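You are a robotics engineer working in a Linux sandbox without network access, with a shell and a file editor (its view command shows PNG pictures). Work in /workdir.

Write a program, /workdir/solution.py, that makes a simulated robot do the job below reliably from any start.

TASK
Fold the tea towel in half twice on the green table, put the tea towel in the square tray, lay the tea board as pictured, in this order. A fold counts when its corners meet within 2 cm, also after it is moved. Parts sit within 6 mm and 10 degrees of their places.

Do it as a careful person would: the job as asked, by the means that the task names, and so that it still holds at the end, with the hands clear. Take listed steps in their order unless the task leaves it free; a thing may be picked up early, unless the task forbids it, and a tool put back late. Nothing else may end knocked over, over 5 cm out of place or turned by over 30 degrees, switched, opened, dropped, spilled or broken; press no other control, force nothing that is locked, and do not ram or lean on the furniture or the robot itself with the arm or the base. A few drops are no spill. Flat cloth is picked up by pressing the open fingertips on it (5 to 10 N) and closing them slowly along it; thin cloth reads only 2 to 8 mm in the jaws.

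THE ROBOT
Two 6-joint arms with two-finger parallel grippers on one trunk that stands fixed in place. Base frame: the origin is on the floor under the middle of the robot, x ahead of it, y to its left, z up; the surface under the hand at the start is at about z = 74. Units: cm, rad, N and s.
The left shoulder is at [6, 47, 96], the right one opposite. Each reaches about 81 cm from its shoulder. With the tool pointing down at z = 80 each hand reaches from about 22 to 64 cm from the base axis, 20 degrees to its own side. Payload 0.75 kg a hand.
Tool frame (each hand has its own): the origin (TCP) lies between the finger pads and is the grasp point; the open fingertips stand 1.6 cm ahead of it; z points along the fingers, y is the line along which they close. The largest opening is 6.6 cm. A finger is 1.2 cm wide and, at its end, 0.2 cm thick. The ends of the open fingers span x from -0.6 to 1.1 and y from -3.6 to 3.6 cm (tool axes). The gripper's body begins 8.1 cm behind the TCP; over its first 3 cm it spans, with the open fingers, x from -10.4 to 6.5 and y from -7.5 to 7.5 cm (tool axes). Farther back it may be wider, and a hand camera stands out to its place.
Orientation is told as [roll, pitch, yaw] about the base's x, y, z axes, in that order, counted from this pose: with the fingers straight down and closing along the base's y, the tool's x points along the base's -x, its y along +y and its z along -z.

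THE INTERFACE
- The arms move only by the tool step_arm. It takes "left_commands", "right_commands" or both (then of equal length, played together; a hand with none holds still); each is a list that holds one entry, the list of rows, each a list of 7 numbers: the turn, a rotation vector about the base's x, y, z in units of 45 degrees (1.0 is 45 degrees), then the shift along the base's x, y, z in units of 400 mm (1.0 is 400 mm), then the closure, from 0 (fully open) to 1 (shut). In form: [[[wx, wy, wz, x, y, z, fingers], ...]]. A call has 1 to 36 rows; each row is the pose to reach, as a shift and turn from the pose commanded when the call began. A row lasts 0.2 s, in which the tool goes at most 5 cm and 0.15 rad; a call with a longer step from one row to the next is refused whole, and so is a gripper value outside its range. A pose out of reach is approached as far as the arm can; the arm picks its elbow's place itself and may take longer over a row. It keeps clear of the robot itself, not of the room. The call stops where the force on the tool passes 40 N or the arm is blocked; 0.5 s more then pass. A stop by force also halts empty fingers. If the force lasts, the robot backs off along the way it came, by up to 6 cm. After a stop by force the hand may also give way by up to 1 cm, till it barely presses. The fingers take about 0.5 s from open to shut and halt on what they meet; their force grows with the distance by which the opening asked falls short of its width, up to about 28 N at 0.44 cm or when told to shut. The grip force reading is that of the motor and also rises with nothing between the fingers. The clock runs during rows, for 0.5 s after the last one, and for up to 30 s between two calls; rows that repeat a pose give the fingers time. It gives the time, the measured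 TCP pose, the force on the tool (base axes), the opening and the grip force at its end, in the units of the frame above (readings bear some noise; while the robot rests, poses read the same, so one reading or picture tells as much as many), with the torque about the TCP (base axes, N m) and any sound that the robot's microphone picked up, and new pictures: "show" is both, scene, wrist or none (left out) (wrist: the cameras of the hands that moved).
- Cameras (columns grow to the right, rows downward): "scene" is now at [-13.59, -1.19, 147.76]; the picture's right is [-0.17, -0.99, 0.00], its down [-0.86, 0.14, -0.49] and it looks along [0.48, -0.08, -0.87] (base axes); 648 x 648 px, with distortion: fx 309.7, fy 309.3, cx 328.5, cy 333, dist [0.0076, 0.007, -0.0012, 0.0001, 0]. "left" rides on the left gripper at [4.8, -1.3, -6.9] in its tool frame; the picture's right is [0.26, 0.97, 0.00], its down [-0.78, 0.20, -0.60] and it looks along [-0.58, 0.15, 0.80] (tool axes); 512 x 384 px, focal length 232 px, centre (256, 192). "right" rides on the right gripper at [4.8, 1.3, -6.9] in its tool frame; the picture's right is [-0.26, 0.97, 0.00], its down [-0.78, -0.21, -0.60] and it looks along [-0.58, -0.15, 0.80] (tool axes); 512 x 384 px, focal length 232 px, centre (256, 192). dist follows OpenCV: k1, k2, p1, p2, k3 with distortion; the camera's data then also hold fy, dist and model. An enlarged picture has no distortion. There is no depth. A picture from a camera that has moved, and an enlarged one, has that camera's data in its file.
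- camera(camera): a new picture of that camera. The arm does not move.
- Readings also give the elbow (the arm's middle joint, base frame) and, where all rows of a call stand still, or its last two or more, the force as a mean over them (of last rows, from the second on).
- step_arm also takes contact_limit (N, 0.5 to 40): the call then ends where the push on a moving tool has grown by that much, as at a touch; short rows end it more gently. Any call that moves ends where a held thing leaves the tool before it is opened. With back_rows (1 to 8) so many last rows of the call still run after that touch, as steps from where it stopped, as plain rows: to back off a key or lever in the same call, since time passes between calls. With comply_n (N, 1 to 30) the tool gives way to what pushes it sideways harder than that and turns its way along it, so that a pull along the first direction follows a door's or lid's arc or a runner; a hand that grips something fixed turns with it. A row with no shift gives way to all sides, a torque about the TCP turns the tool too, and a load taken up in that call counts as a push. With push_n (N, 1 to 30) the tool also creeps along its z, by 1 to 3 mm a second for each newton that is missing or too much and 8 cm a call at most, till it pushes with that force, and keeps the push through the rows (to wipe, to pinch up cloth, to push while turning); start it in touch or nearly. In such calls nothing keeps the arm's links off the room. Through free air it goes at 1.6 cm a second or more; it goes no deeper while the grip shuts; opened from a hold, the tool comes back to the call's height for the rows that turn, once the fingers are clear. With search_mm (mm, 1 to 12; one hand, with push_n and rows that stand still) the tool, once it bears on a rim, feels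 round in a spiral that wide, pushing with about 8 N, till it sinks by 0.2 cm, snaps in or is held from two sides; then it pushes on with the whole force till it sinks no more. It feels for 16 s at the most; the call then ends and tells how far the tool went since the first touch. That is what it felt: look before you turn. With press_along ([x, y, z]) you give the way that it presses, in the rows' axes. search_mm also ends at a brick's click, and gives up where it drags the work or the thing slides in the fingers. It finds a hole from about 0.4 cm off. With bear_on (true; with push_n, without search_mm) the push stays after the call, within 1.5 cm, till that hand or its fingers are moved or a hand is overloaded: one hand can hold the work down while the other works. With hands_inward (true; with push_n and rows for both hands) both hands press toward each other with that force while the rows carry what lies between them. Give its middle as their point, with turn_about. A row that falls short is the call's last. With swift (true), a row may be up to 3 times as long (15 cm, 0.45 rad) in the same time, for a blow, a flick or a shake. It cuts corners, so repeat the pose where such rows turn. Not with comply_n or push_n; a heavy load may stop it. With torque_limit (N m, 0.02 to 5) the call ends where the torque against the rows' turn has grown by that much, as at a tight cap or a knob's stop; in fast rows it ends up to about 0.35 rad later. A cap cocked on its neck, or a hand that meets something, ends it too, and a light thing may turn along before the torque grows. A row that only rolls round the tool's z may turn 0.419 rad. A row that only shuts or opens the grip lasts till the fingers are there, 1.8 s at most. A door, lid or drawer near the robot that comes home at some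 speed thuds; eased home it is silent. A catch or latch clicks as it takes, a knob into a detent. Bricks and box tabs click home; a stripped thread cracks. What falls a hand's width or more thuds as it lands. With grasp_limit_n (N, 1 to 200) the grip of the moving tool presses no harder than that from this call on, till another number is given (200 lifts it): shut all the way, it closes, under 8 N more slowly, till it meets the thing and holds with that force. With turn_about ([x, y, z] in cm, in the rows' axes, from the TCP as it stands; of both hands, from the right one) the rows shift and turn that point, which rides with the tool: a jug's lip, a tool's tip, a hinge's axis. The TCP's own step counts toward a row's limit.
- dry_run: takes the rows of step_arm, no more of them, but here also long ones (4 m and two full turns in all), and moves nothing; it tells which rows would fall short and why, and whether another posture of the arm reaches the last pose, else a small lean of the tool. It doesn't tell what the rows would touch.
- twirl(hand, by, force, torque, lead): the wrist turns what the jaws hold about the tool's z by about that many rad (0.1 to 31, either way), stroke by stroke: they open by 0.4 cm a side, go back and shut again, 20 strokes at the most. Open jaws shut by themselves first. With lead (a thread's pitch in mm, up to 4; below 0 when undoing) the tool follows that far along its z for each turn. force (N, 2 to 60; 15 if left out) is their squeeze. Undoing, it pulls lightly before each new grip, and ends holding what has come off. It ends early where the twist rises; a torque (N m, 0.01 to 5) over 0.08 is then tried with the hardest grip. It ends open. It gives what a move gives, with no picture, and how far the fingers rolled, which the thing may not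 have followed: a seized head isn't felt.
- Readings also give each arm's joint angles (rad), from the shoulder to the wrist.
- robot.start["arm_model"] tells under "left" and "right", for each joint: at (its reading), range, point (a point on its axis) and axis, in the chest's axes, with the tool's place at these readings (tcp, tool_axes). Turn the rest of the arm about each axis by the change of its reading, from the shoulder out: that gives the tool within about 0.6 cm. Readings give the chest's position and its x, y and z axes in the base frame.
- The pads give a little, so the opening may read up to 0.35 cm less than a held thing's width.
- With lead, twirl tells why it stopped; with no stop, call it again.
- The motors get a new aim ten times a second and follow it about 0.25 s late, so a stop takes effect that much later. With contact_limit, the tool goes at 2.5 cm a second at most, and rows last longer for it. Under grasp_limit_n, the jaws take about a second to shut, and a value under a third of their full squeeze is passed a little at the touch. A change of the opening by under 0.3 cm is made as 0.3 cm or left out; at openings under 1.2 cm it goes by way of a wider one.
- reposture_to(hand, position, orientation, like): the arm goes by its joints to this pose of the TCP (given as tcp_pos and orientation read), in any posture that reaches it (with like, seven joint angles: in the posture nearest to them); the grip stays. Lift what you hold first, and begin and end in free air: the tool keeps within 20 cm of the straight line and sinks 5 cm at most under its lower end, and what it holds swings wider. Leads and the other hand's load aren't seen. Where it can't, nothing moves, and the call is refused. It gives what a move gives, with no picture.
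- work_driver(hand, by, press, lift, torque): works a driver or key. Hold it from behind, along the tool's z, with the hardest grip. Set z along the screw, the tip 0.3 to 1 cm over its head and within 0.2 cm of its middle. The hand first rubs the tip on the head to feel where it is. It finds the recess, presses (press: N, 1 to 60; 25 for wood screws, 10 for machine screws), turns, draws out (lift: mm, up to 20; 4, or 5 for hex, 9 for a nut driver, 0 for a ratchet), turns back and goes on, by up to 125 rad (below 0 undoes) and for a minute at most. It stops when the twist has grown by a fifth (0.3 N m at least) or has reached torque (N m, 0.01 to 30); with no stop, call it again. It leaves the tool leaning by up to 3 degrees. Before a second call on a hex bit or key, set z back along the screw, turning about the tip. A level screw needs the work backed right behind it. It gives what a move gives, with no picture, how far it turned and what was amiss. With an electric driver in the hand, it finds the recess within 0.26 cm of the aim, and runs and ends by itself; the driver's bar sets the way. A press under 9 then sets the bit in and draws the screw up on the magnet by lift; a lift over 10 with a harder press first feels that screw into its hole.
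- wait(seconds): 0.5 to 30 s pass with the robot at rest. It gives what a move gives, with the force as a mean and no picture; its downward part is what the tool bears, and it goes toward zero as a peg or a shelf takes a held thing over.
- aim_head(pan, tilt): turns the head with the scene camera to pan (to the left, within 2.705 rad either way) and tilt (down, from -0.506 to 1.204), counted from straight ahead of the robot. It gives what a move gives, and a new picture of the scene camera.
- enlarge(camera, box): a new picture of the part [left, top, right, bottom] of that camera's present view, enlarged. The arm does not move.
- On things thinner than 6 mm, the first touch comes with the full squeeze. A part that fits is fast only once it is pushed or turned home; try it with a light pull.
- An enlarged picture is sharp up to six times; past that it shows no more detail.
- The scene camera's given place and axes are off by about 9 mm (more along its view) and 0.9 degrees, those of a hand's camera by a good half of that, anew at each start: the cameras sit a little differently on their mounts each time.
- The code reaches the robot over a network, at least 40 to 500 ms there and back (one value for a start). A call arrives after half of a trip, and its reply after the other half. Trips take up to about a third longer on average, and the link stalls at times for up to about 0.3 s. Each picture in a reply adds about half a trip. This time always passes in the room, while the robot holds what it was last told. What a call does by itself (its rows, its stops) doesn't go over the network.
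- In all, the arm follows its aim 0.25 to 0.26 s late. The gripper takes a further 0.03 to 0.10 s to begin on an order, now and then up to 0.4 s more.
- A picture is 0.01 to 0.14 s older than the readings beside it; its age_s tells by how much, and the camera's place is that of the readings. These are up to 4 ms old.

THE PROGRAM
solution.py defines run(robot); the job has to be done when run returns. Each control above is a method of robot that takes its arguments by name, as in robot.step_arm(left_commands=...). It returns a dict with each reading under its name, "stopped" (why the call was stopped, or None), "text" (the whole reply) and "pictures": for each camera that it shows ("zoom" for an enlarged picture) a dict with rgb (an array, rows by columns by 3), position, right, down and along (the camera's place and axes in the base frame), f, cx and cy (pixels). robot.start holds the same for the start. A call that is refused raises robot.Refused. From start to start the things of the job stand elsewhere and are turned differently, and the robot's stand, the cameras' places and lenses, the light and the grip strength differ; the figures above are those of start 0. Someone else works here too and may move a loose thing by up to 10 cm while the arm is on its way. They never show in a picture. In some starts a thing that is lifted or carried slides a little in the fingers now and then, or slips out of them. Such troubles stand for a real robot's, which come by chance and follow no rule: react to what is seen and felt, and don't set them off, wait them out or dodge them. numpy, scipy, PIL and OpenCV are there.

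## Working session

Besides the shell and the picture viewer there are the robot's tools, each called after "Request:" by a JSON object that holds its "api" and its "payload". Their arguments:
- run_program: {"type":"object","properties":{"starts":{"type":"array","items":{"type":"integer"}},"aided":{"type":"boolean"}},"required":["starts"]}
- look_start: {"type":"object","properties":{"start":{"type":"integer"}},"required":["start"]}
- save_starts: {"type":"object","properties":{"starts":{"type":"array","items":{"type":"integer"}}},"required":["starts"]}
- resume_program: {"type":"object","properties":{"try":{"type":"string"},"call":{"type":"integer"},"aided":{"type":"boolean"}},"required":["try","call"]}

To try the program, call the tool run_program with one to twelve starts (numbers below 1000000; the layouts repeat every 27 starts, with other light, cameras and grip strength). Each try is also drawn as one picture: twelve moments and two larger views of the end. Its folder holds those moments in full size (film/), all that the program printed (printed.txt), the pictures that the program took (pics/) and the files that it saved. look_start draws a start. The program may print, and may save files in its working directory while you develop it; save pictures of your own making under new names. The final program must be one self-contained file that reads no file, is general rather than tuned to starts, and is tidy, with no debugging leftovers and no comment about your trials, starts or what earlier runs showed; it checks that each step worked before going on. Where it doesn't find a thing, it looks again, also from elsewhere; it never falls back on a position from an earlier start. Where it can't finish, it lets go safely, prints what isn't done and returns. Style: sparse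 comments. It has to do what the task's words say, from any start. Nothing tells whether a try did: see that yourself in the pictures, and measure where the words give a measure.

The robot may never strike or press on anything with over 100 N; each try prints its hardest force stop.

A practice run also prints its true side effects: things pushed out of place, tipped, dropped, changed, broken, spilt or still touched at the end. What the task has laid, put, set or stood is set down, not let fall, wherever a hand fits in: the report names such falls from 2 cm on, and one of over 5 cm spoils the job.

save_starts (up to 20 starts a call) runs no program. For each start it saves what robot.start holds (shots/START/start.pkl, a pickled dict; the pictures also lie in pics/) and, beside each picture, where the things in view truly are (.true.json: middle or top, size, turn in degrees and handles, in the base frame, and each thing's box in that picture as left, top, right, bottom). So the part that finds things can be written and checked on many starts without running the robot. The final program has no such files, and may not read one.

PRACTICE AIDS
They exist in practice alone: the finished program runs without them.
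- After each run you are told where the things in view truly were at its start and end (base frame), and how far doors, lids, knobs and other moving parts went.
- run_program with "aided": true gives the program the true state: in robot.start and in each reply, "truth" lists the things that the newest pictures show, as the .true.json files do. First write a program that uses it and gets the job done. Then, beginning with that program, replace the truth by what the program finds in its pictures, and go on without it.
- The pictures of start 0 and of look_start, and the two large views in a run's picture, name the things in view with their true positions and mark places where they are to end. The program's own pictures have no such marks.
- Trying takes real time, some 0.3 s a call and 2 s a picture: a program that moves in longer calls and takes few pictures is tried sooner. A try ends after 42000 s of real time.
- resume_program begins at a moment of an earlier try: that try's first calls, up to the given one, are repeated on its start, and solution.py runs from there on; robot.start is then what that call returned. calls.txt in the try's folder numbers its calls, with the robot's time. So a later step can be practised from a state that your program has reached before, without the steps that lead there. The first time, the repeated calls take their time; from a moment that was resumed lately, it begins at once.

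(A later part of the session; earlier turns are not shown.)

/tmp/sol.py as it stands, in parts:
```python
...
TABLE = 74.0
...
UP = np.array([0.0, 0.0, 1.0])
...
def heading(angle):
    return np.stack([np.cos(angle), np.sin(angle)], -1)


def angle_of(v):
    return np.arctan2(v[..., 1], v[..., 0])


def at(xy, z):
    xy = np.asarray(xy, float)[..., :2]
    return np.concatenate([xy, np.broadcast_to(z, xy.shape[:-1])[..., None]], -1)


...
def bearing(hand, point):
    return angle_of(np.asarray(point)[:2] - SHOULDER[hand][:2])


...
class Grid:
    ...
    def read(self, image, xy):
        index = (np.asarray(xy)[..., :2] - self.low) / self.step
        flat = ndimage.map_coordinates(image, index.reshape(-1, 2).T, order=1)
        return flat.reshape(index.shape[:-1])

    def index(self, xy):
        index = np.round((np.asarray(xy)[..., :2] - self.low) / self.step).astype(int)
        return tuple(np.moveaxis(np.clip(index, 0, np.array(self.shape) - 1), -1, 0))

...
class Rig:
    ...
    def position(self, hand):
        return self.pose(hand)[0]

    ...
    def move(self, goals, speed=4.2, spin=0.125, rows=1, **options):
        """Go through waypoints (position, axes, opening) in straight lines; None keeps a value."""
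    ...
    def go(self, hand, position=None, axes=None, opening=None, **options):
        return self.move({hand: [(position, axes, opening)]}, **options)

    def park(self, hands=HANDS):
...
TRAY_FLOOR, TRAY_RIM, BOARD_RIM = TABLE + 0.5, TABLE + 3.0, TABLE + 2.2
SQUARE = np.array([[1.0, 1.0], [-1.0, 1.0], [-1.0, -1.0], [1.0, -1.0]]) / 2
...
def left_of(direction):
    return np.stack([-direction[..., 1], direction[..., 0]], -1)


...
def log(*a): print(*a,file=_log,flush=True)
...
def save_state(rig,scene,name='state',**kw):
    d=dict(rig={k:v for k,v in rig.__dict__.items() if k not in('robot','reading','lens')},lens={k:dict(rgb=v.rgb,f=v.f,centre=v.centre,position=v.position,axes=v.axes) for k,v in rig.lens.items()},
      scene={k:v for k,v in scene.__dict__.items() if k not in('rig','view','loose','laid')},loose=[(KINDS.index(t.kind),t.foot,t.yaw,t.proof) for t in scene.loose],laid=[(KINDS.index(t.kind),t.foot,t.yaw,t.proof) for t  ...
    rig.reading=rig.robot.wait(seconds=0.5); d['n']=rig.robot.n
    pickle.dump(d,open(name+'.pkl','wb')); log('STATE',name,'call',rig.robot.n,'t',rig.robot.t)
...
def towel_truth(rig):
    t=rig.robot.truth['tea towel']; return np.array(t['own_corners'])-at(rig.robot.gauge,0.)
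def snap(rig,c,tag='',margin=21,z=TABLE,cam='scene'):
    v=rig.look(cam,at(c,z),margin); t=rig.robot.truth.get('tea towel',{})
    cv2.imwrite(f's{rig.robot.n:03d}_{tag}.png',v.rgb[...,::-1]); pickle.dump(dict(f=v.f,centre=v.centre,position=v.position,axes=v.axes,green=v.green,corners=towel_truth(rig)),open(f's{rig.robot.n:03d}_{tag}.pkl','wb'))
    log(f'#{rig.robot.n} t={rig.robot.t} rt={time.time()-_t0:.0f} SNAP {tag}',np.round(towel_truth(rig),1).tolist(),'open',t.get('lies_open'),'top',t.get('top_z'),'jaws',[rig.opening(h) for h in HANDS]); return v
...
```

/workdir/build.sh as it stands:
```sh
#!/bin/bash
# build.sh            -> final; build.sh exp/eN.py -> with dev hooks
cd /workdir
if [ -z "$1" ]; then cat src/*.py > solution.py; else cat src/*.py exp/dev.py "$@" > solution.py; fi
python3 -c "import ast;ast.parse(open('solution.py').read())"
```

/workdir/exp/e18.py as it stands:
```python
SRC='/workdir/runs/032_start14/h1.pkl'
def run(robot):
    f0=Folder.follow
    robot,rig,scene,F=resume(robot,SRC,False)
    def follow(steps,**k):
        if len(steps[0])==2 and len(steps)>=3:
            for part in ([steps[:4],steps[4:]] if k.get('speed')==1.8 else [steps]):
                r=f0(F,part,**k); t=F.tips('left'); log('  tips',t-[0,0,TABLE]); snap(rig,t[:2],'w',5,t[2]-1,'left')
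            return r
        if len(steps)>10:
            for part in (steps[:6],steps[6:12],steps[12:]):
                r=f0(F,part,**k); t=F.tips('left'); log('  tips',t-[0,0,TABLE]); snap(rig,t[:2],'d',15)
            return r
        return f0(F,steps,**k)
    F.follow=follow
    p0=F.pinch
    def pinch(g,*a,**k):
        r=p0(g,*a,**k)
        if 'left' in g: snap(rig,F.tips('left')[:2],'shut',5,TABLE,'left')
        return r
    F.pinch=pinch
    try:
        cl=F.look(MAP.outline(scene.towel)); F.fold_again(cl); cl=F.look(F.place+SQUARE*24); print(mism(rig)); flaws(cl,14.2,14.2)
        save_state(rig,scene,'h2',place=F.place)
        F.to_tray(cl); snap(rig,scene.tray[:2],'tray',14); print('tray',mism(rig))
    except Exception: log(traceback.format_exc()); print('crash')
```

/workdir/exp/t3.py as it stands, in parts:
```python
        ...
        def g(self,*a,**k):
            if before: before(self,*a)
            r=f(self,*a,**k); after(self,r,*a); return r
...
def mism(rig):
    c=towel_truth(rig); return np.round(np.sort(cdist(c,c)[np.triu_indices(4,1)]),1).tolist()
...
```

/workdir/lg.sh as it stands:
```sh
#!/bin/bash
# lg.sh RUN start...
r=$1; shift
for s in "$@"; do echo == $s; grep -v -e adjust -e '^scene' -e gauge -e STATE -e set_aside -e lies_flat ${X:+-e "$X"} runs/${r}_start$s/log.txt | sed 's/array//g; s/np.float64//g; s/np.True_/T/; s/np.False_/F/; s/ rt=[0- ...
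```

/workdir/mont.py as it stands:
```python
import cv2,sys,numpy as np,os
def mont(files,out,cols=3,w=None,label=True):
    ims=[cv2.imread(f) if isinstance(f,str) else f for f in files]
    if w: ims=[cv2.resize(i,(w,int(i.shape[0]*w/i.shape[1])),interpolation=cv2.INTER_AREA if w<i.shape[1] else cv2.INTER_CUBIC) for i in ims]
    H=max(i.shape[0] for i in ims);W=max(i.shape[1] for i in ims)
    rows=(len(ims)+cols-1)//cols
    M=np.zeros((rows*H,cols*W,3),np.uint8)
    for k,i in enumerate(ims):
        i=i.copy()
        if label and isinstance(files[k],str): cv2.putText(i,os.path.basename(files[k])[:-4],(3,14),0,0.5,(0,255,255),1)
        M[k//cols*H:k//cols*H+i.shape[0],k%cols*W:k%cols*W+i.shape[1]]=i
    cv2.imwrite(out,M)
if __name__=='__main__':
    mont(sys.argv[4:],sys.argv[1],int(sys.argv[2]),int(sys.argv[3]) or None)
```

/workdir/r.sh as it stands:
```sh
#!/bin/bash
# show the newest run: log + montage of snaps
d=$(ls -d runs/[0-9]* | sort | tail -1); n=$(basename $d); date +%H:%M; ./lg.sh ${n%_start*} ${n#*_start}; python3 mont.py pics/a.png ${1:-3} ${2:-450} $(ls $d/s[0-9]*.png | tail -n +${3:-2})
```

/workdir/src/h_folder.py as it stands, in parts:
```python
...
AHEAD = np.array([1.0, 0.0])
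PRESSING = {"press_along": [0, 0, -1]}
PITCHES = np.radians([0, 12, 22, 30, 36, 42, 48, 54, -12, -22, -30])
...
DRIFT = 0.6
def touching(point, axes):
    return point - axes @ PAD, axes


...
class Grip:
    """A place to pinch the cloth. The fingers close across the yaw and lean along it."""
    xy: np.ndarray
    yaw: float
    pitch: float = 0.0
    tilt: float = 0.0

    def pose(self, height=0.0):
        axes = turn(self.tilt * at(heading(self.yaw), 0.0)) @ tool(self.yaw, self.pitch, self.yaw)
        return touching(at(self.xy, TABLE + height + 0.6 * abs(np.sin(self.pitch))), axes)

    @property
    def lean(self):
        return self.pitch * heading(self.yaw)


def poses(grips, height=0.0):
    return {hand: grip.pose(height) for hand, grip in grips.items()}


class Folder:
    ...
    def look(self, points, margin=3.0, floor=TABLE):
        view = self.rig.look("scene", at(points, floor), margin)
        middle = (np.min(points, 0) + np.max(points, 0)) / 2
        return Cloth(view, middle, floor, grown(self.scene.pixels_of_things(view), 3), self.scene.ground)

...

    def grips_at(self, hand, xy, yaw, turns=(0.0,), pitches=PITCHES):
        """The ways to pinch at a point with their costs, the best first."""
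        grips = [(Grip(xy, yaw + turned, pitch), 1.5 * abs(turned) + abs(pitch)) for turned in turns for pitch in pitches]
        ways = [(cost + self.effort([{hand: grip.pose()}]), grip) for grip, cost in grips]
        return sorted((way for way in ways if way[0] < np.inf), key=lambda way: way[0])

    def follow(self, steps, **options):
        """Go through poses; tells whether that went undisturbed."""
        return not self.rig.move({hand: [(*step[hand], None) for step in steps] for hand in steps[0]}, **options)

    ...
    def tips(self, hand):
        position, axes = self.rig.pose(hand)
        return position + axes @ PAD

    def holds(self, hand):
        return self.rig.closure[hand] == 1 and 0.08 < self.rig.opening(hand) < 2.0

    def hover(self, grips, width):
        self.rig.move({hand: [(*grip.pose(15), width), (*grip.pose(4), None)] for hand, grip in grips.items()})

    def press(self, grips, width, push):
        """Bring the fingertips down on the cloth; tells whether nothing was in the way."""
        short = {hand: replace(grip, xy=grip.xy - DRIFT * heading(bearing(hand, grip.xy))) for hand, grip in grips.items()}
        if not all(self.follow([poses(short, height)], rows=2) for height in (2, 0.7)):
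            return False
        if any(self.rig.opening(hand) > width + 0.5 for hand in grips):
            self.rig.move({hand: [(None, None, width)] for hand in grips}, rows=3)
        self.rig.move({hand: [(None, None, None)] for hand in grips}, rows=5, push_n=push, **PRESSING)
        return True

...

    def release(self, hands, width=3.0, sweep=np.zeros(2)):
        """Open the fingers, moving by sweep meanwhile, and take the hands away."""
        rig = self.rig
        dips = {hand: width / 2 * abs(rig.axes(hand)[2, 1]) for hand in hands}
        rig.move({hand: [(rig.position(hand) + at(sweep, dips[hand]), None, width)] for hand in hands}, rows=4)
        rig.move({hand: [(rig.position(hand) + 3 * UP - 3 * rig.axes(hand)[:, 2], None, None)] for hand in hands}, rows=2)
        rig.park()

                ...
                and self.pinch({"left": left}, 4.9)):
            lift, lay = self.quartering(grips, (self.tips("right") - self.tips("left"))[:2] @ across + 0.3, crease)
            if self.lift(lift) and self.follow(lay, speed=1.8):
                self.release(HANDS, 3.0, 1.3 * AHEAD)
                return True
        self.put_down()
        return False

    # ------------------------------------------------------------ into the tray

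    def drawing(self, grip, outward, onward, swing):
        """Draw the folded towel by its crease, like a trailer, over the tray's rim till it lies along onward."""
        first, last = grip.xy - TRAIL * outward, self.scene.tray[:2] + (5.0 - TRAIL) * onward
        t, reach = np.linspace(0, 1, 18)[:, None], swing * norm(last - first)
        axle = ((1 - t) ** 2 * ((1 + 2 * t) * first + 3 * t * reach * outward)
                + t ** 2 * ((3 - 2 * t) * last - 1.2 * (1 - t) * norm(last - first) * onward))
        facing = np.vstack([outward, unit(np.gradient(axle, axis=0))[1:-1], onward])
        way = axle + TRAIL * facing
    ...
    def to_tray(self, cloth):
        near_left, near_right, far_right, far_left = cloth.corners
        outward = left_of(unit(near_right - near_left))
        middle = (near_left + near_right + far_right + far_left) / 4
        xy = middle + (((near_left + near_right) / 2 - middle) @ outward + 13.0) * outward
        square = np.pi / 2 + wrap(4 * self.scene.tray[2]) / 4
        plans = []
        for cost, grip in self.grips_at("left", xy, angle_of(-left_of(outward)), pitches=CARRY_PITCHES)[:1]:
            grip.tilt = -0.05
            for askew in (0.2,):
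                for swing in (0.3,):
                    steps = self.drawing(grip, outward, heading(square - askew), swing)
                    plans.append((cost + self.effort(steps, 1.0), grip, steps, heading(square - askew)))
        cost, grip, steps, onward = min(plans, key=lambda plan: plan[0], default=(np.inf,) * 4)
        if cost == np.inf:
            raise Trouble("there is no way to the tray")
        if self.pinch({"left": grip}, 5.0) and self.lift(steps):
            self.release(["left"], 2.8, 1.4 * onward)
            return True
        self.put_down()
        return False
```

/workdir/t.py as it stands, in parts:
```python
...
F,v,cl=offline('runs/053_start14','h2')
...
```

View /workdir/pics/a.png

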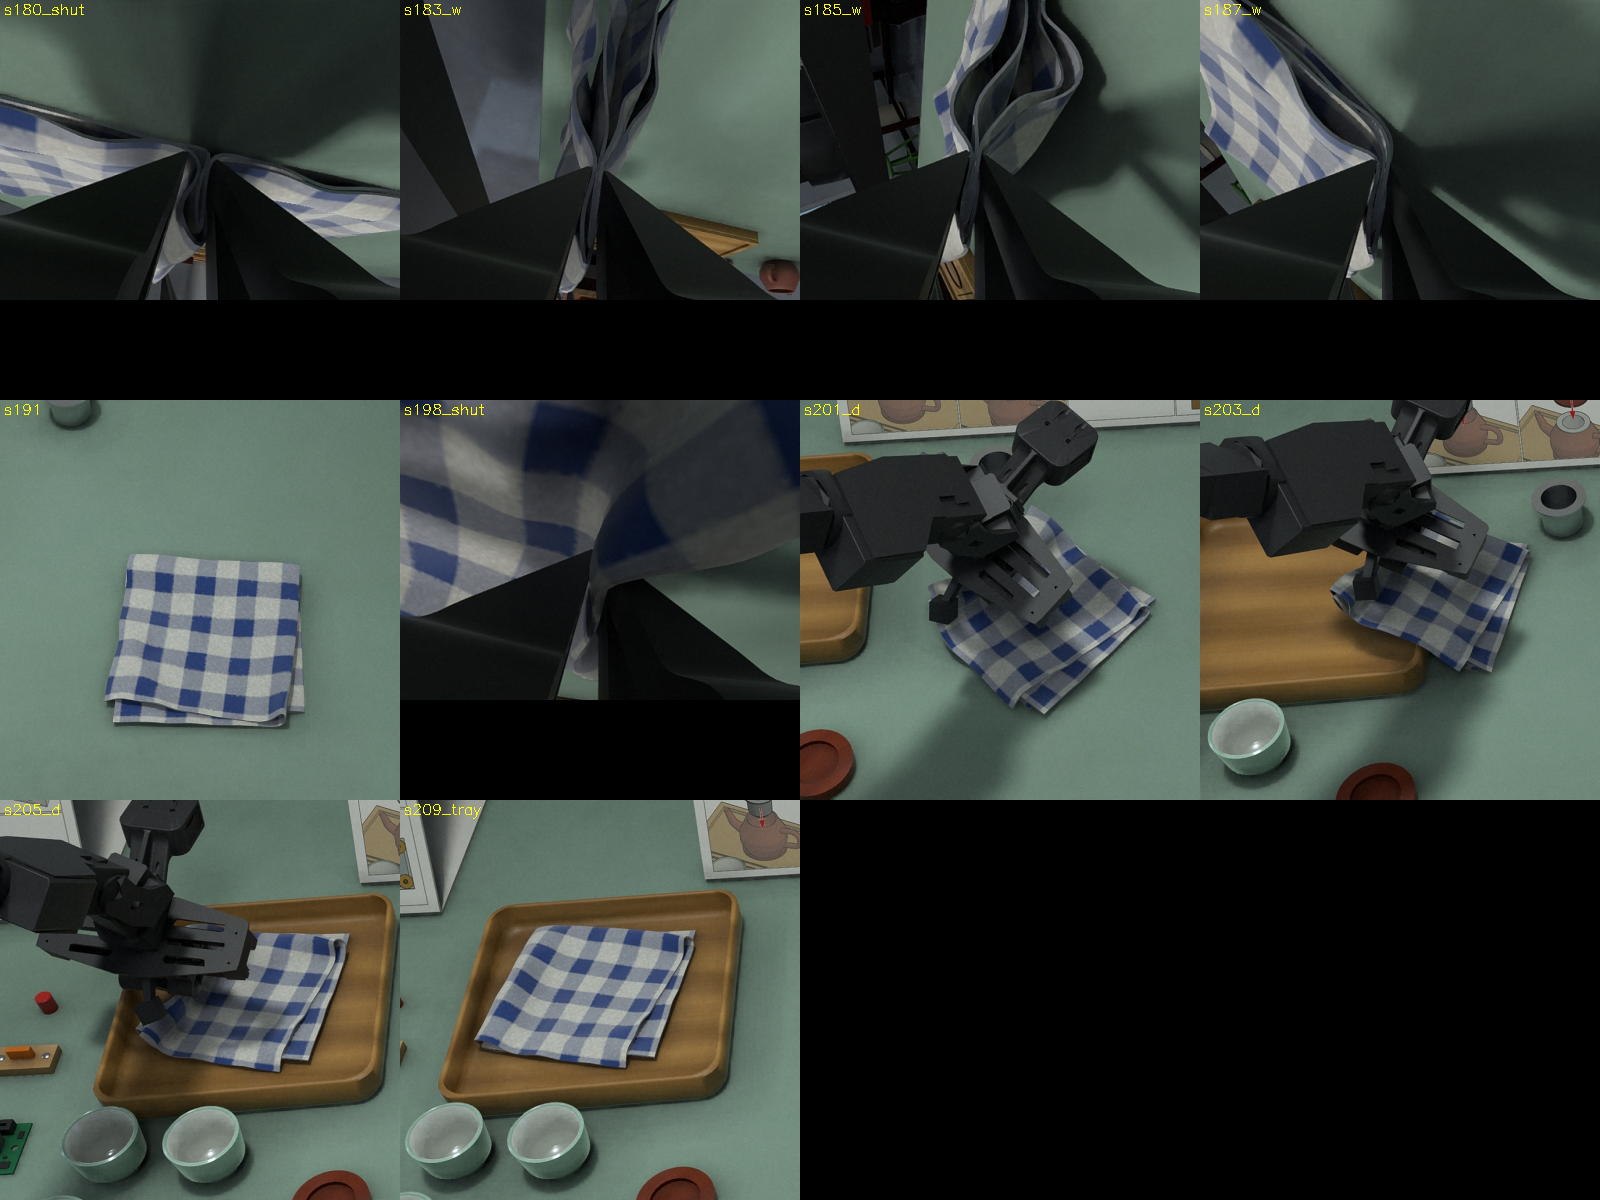

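```bash
cd /workdir; python3 - <<'E'
s=open('src/h_folder.py').read()
a=s.index("    def press(self"); b=s.index("    def release(")
s=s[:a]+'''    def press(self, grips, push, slant=np.zeros(2)):
        """Bring the fingertips down on the cloth, from a little aside if slanting; tells whether nothing was in the way."""
        for height, part in ((2, 1.0), (0.7, 0.15)):
            aims = {hand: replace(grip, xy=grip.xy + part * slant - DRIFT * heading(bearing(hand, grip.xy)))
                    for hand, grip in grips.items()}
            if not self.follow([poses(aims, height)], rows=2):
                return False
        self.rig.move({hand: [(None, None, None)] for hand in grips}, rows=5, push_n=push, **PRESSING)
        return True

    def pinch(self, grips, width, slant=np.zeros(2)):
        """Press the open fingertips on the cloth and close them."""
        rig = self.rig
        self.hover(grips, width)
        empty = grips
        for attempt in range(3):
            if not self.press(empty, 6.0 + attempt, slant):
                return False
            rig.move({hand: [(None, None, 0.0)] for hand in empty}, rows=6, push_n=6.0 + attempt, grasp_limit_n=200, **PRESSING)
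            empty = {hand: grip for hand, grip in empty.items() if not self.holds(hand)}
            if not empty:
                break
            rig.move({hand: [(rig.position(hand) + 3 * UP, None, None), (None, None, width + 0.4 * (attempt + 1))]
                      for hand in empty}, rows=2)
        return not empty

'''+s[b:]
s=s.replace('self.pinch({"left": grip}, 5.0) and','self.pinch({"left": grip}, 5.0, 1.6 * outward) and')
s=s.replace('''    # ------------------------------------------------------------ into the tray
''','''    def coax(self, edge, inward, step, floor):
        """Draw a top layer that lies a step short up to the edge: one finger pins the layers below, the other slides it."""
        rig, width = self.rig, step + 2.2
        xy = edge + (0.6 + width / 2) * inward
        ways = [way for facing in (-1, 1) for way in self.grips_at("left", xy, angle_of(facing * left_of(inward)), floor=floor)]
        if not ways:
            return
        grips = {"left": min(ways, key=lambda way: way[0])[1]}
        self.hover(grips, width)
        if self.press(grips, 3.0):
            rig.move({"left": [(None, None, width - step + 0.5)]}, rows=4, push_n=3.0, **PRESSING)
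        rig.go("left", rig.position("left") + 3 * UP, rows=2)
        rig.park()

    # ------------------------------------------------------------ into the tray
''')
s=s.replace('''    tilt: float = 0.0

''','''    tilt: float = 0.0
    floor: float = TABLE

''').replace("return touching(at(self.xy, TABLE + height + 0.6","return touching(at(self.xy, self.floor + height + 0.6")
s=s.replace("turns=(0.0,), pitches=PITCHES):","turns=(0.0,), pitches=PITCHES, floor=TABLE):").replace("Grip(xy, yaw + turned, pitch), 1.5","Grip(xy, yaw + turned, pitch, floor=floor), 1.5")
open('src/h_folder.py','w').write(s)
s=open('exp/e18.py').read()
s=s.replace("print('tray',mism(rig))","print('tray',mism(rig)); fix(heading(1.35),TRAY_FLOOR)")
s=s.replace("        save_state(","        fix(AHEAD,TABLE); cl=F.look(F.place+SQUARE*24)\n        save_state(")
s=s.replace("    try:","""    def fix(inward,floor):
        c=towel_truth(rig)[:,:2]; a=c@inward; step=a[3]-a[:3].min(); log('step',step)
        if step>1.0:
            e=c[3]-step*inward-2.0*left_of(inward); F.coax(e,inward,step,floor); snap(rig,e+3*inward,'fixed',10); print('fixed',mism(rig))
    p1=F.press
    def press(g,*a):
        r=p1(g,*a)
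        if 'left' in g: log('  landed',F.tips('left')-at(g['left'].xy,g['left'].floor)); snap(rig,F.tips('left')[:2],'land',5,TABLE,'left')
        return r
    F.press=press
    try:""")
s=s.replace("for part in ([steps[:4],steps[4:]] if k.get('speed')==1.8 else [steps]):","for part in [steps]:").replace("(steps[:6],steps[6:12],steps[12:])","(steps,)")
open('exp/e18.py','w').write(s)
E
./build.sh exp/t3.py exp/e18.py
```

```text
(no output)
```

Request:
{"api": "resume_program", "payload": {"try": "032_start14", "call": 166, "aided": true}}

```text
start 14: the program ran to its end; ended at 409 s after 59 calls; force stops 0; side effects: none; picture: runs/056_start14/film.png
truly, at the start (base frame, cm): tea towel middle [50.2, -4.2, 75.9], its own corners [[45.4, 4.7, 74.1], [46.4, -7.1, 74.1], [57.8, -11.8, 74.1], [59.2, 6.2, 74.1]], 34% lying open; green table top [58.8, 25.0, 74.0], turned 90.0 degrees; basket top [56.6, 32.5, 74.5], turned -88.0 degrees; bamboo tea board middle [43.8, -33.5, 75.1], turned -90.0 degrees; cup stand middle [32.3, 32.2, 74.6], turned -50.0 degrees; celadon cup middle [33.9, 41.7, 76.0], turned 36.0 degrees; cup stand middle [35.4, 7.7, 74.6], turned -57.0 degrees; celadon cup middle [41.1, 33.1, 76.0], turned -87.0 degrees; cup stand middle [28.7, 20.9, 74.6], turned -93.0 degrees; celadon cup middle [50.2, 12.7, 76.0], turned 129.0 degrees; small clay pot middle [72.6, -35.0, 76.8], turned 148.0 degrees; steel infuser middle [64.6, 11.3, 75.8], turned 162.0 degrees; clay lid middle [51.5, -14.4, 75.5], turned 83.0 degrees; square tray middle [56.6, 32.5, 75.5], turned -88.0 degrees; thumb nut middle [35.8, 48.0, 74.5], turned -90.0 degrees; circuit board middle [43.8, 50.5, 75.0], turned -90.0 degrees
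truly, at the end (base frame, cm): tea towel middle [56.3, 31.9, 74.9], its own corners [[49.3, 25.3, 74.8], [49.8, 25.1, 74.8], [49.2, 25.4, 74.6], [48.4, 27.2, 75.3]], 26% lying open; green table top [58.8, 25.0, 74.0], turned 90.0 degrees; basket top [56.6, 32.5, 74.5], turned -88.0 degrees; bamboo tea board middle [43.8, -33.5, 75.1], turned -90.0 degrees; cup stand middle [32.3, 32.2, 74.6], turned -50.0 degrees; celadon cup middle [33.9, 41.7, 76.0], turned 36.0 degrees; cup stand middle [36.4, 23.7, 74.6], turned -47.0 degrees; celadon cup middle [41.1, 33.1, 76.0], turned -87.0 degrees; cup stand middle [28.7, 20.9, 74.6], turned -93.0 degrees; celadon cup middle [41.6, 40.5, 76.0], turned 129.0 degrees; small clay pot middle [72.6, -35.0, 76.8], turned 148.0 degrees; steel infuser middle [64.6, 11.3, 75.8], turned 162.0 degrees; clay lid middle [63.5, -40.7, 75.5], turned 54.0 degrees; thumb nut middle [30.8, 48.0, 74.5], turned -90.0 degrees; thumb nut middle [35.8, 48.0, 74.5], turned -90.0 degrees; thumb nut middle [30.8, 53.0, 74.5], turned -90.0 degrees
[0.8, 1.1, 1.1, 1.6, 1.8, 1.8]
fixed [0.9, 1.1, 1.3, 1.6, 1.8, 2.0]
tray [0.6, 0.6, 0.7, 2.1, 2.5, 2.6]
fixed [0.2, 0.5, 0.7, 2.1, 2.2, 2.6]
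```

```bash
cd /workdir && ./r.sh 4 400 2
```

```text
09:11
== 14
#167 t=309.9 SNAP [[26.4, 6.2, 0.1], [55.0, 6.0, 0.1], [55.0, 6.4, 0.2], [26.5, 6.3, 0.2]] top 75.0
#172 t=326.1 pinch True [('right', ([40.96, -4.39]), 90, 32, 'tip-aim', ([0.39, 0.07, 0.45]), 0.34)]
 landed [-0.06 0.02 0.48]
#179 t=336.4 SNAP land [[28.5, 4.4, 74.1], [53.2, 4.4, 74.1], [53.1, 4.7, 74.2], [28.6, 4.5, 74.2]] open 0.42 top 79.2 jaws [4.88, 0.34]
#180 t=338.8 pinch True [('left', ([40.94, 4.21]), -90, 41, 'tip-aim', ([ 0.02, -0.17, 0.44]), 0.5)]
#181 t=338.8 SNAP shut [[31.0, 5.9, 74.1], [52.2, 4.8, 74.1], [52.2, 5.1, 74.2], [31.2, 6.0, 74.2]] open 0.39 top 79.3 jaws [0.5, 0.34]
 tips [27.81 5.37 14.41]
#184 t=343.7 SNAP w [[27.4, 5.8, 76.7], [29.1, 5.3, 76.8], [29.5, 5.7, 76.8], [27.3, 6.6, 78.3]] open 0.08 top 91.1 jaws [0.5, 0.34]
 tips [42.77 4.87 1.53]
#186 t=347.5 SNAP w [[31.4, 6.7, 74.2], [32.2, 5.8, 74.2], [33.0, 6.7, 74.1], [32.8, 7.4, 74.2]] open 0.24 top 77.9 jaws [0.49, 0.32]
#167-189 t=354.6 fold_again -> True
#190 t=354.6 SNAP [[31.3, 6.6, 0.3], [32.1, 5.8, 0.2], [32.9, 6.6, 0.1], [32.9, 7.4, 0.2]] top 76.6
 flaws (([ 1.04, 1.24, -0.15, 1.89]), (1.5231114273324315), (1.9041349991596748)) corners [[31.7, 7.4], [30.2, -7.7], [45.6, -8.3], [47.7, 5.6]]
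step 1.6000000000000014
 landed [-0.33 0.43 0.33]
#195 t=362.2 SNAP land [[31.3, 6.6, 74.2], [32.1, 5.7, 74.1], [33.0, 6.6, 74.1], [33.0, 7.6, 74.5]] open 0.27 top 76.6 jaws [3.74, 6.61]
#199 t=368.8 SNAP fixed [[30.9, 6.5, 74.1], [31.6, 5.7, 74.1], [32.5, 6.6, 74.1], [32.4, 7.5, 74.2]] open 0.27 top 76.5 jaws [6.61, 6.61]
#200 t=368.8 SNAP [[30.9, 6.5, 0.1], [31.6, 5.7, 0.1], [32.5, 6.6, 0.1], [32.4, 7.5, 0.2]] top 76.5
 landed [0.1 0.23 0.78]
#206 t=377.9 SNAP land [[30.9, 6.5, 74.1], [31.6, 5.7, 74.1], [32.5, 6.6, 74.1], [32.4, 7.5, 74.2]] open 0.27 top 76.5 jaws [5.09, 6.61]
#207 t=380.9 pinch True [('left', ([43.69, -1.03]), -94, 22, 'tip-aim', ([ 0.42, -0.3 , 0.46]), 0.29)]
#208 t=380.9 SNAP shut [[31.2, 6.3, 74.5], [31.6, 5.7, 74.3], [32.5, 6.6, 74.1], [33.7, 7.1, 74.3]] open 0.26 top 76.4 jaws [0.29, 6.61]
 tips [57.36 37.56 0.92]
#212 t=390.8 SNAP d [[48.2, 25.8, 75.1], [48.8, 25.9, 74.9], [48.3, 26.3, 74.6], [47.8, 28.2, 75.1]] open 0.26 top 76.8 jaws [0.29, 6.61]
#201-215 t=396.0 to_tray -> True
#216 t=396.0 SNAP tray [[48.4, 25.7, 75.0], [49.0, 25.8, 74.9], [48.5, 26.2, 74.6], [47.9, 28.1, 75.1]] open 0.27 top 76.6 jaws [6.61, 6.61]
step 2.2322327152374584
 landed [-0.47 0.14 0.38]
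#221 t=402.7 SNAP land [[48.5, 25.7, 74.7], [49.1, 25.7, 74.6], [48.5, 26.1, 74.6], [47.9, 28.1, 75.0]] open 0.27 top 76.6 jaws [4.41, 6.61]
#225 t=408.6 SNAP fixed [[48.6, 25.3, 74.8], [49.1, 25.1, 74.8], [48.5, 25.4, 74.6], [47.7, 27.2, 75.3]] open 0.26 top 76.6 jaws [6.55, 6.61]
```

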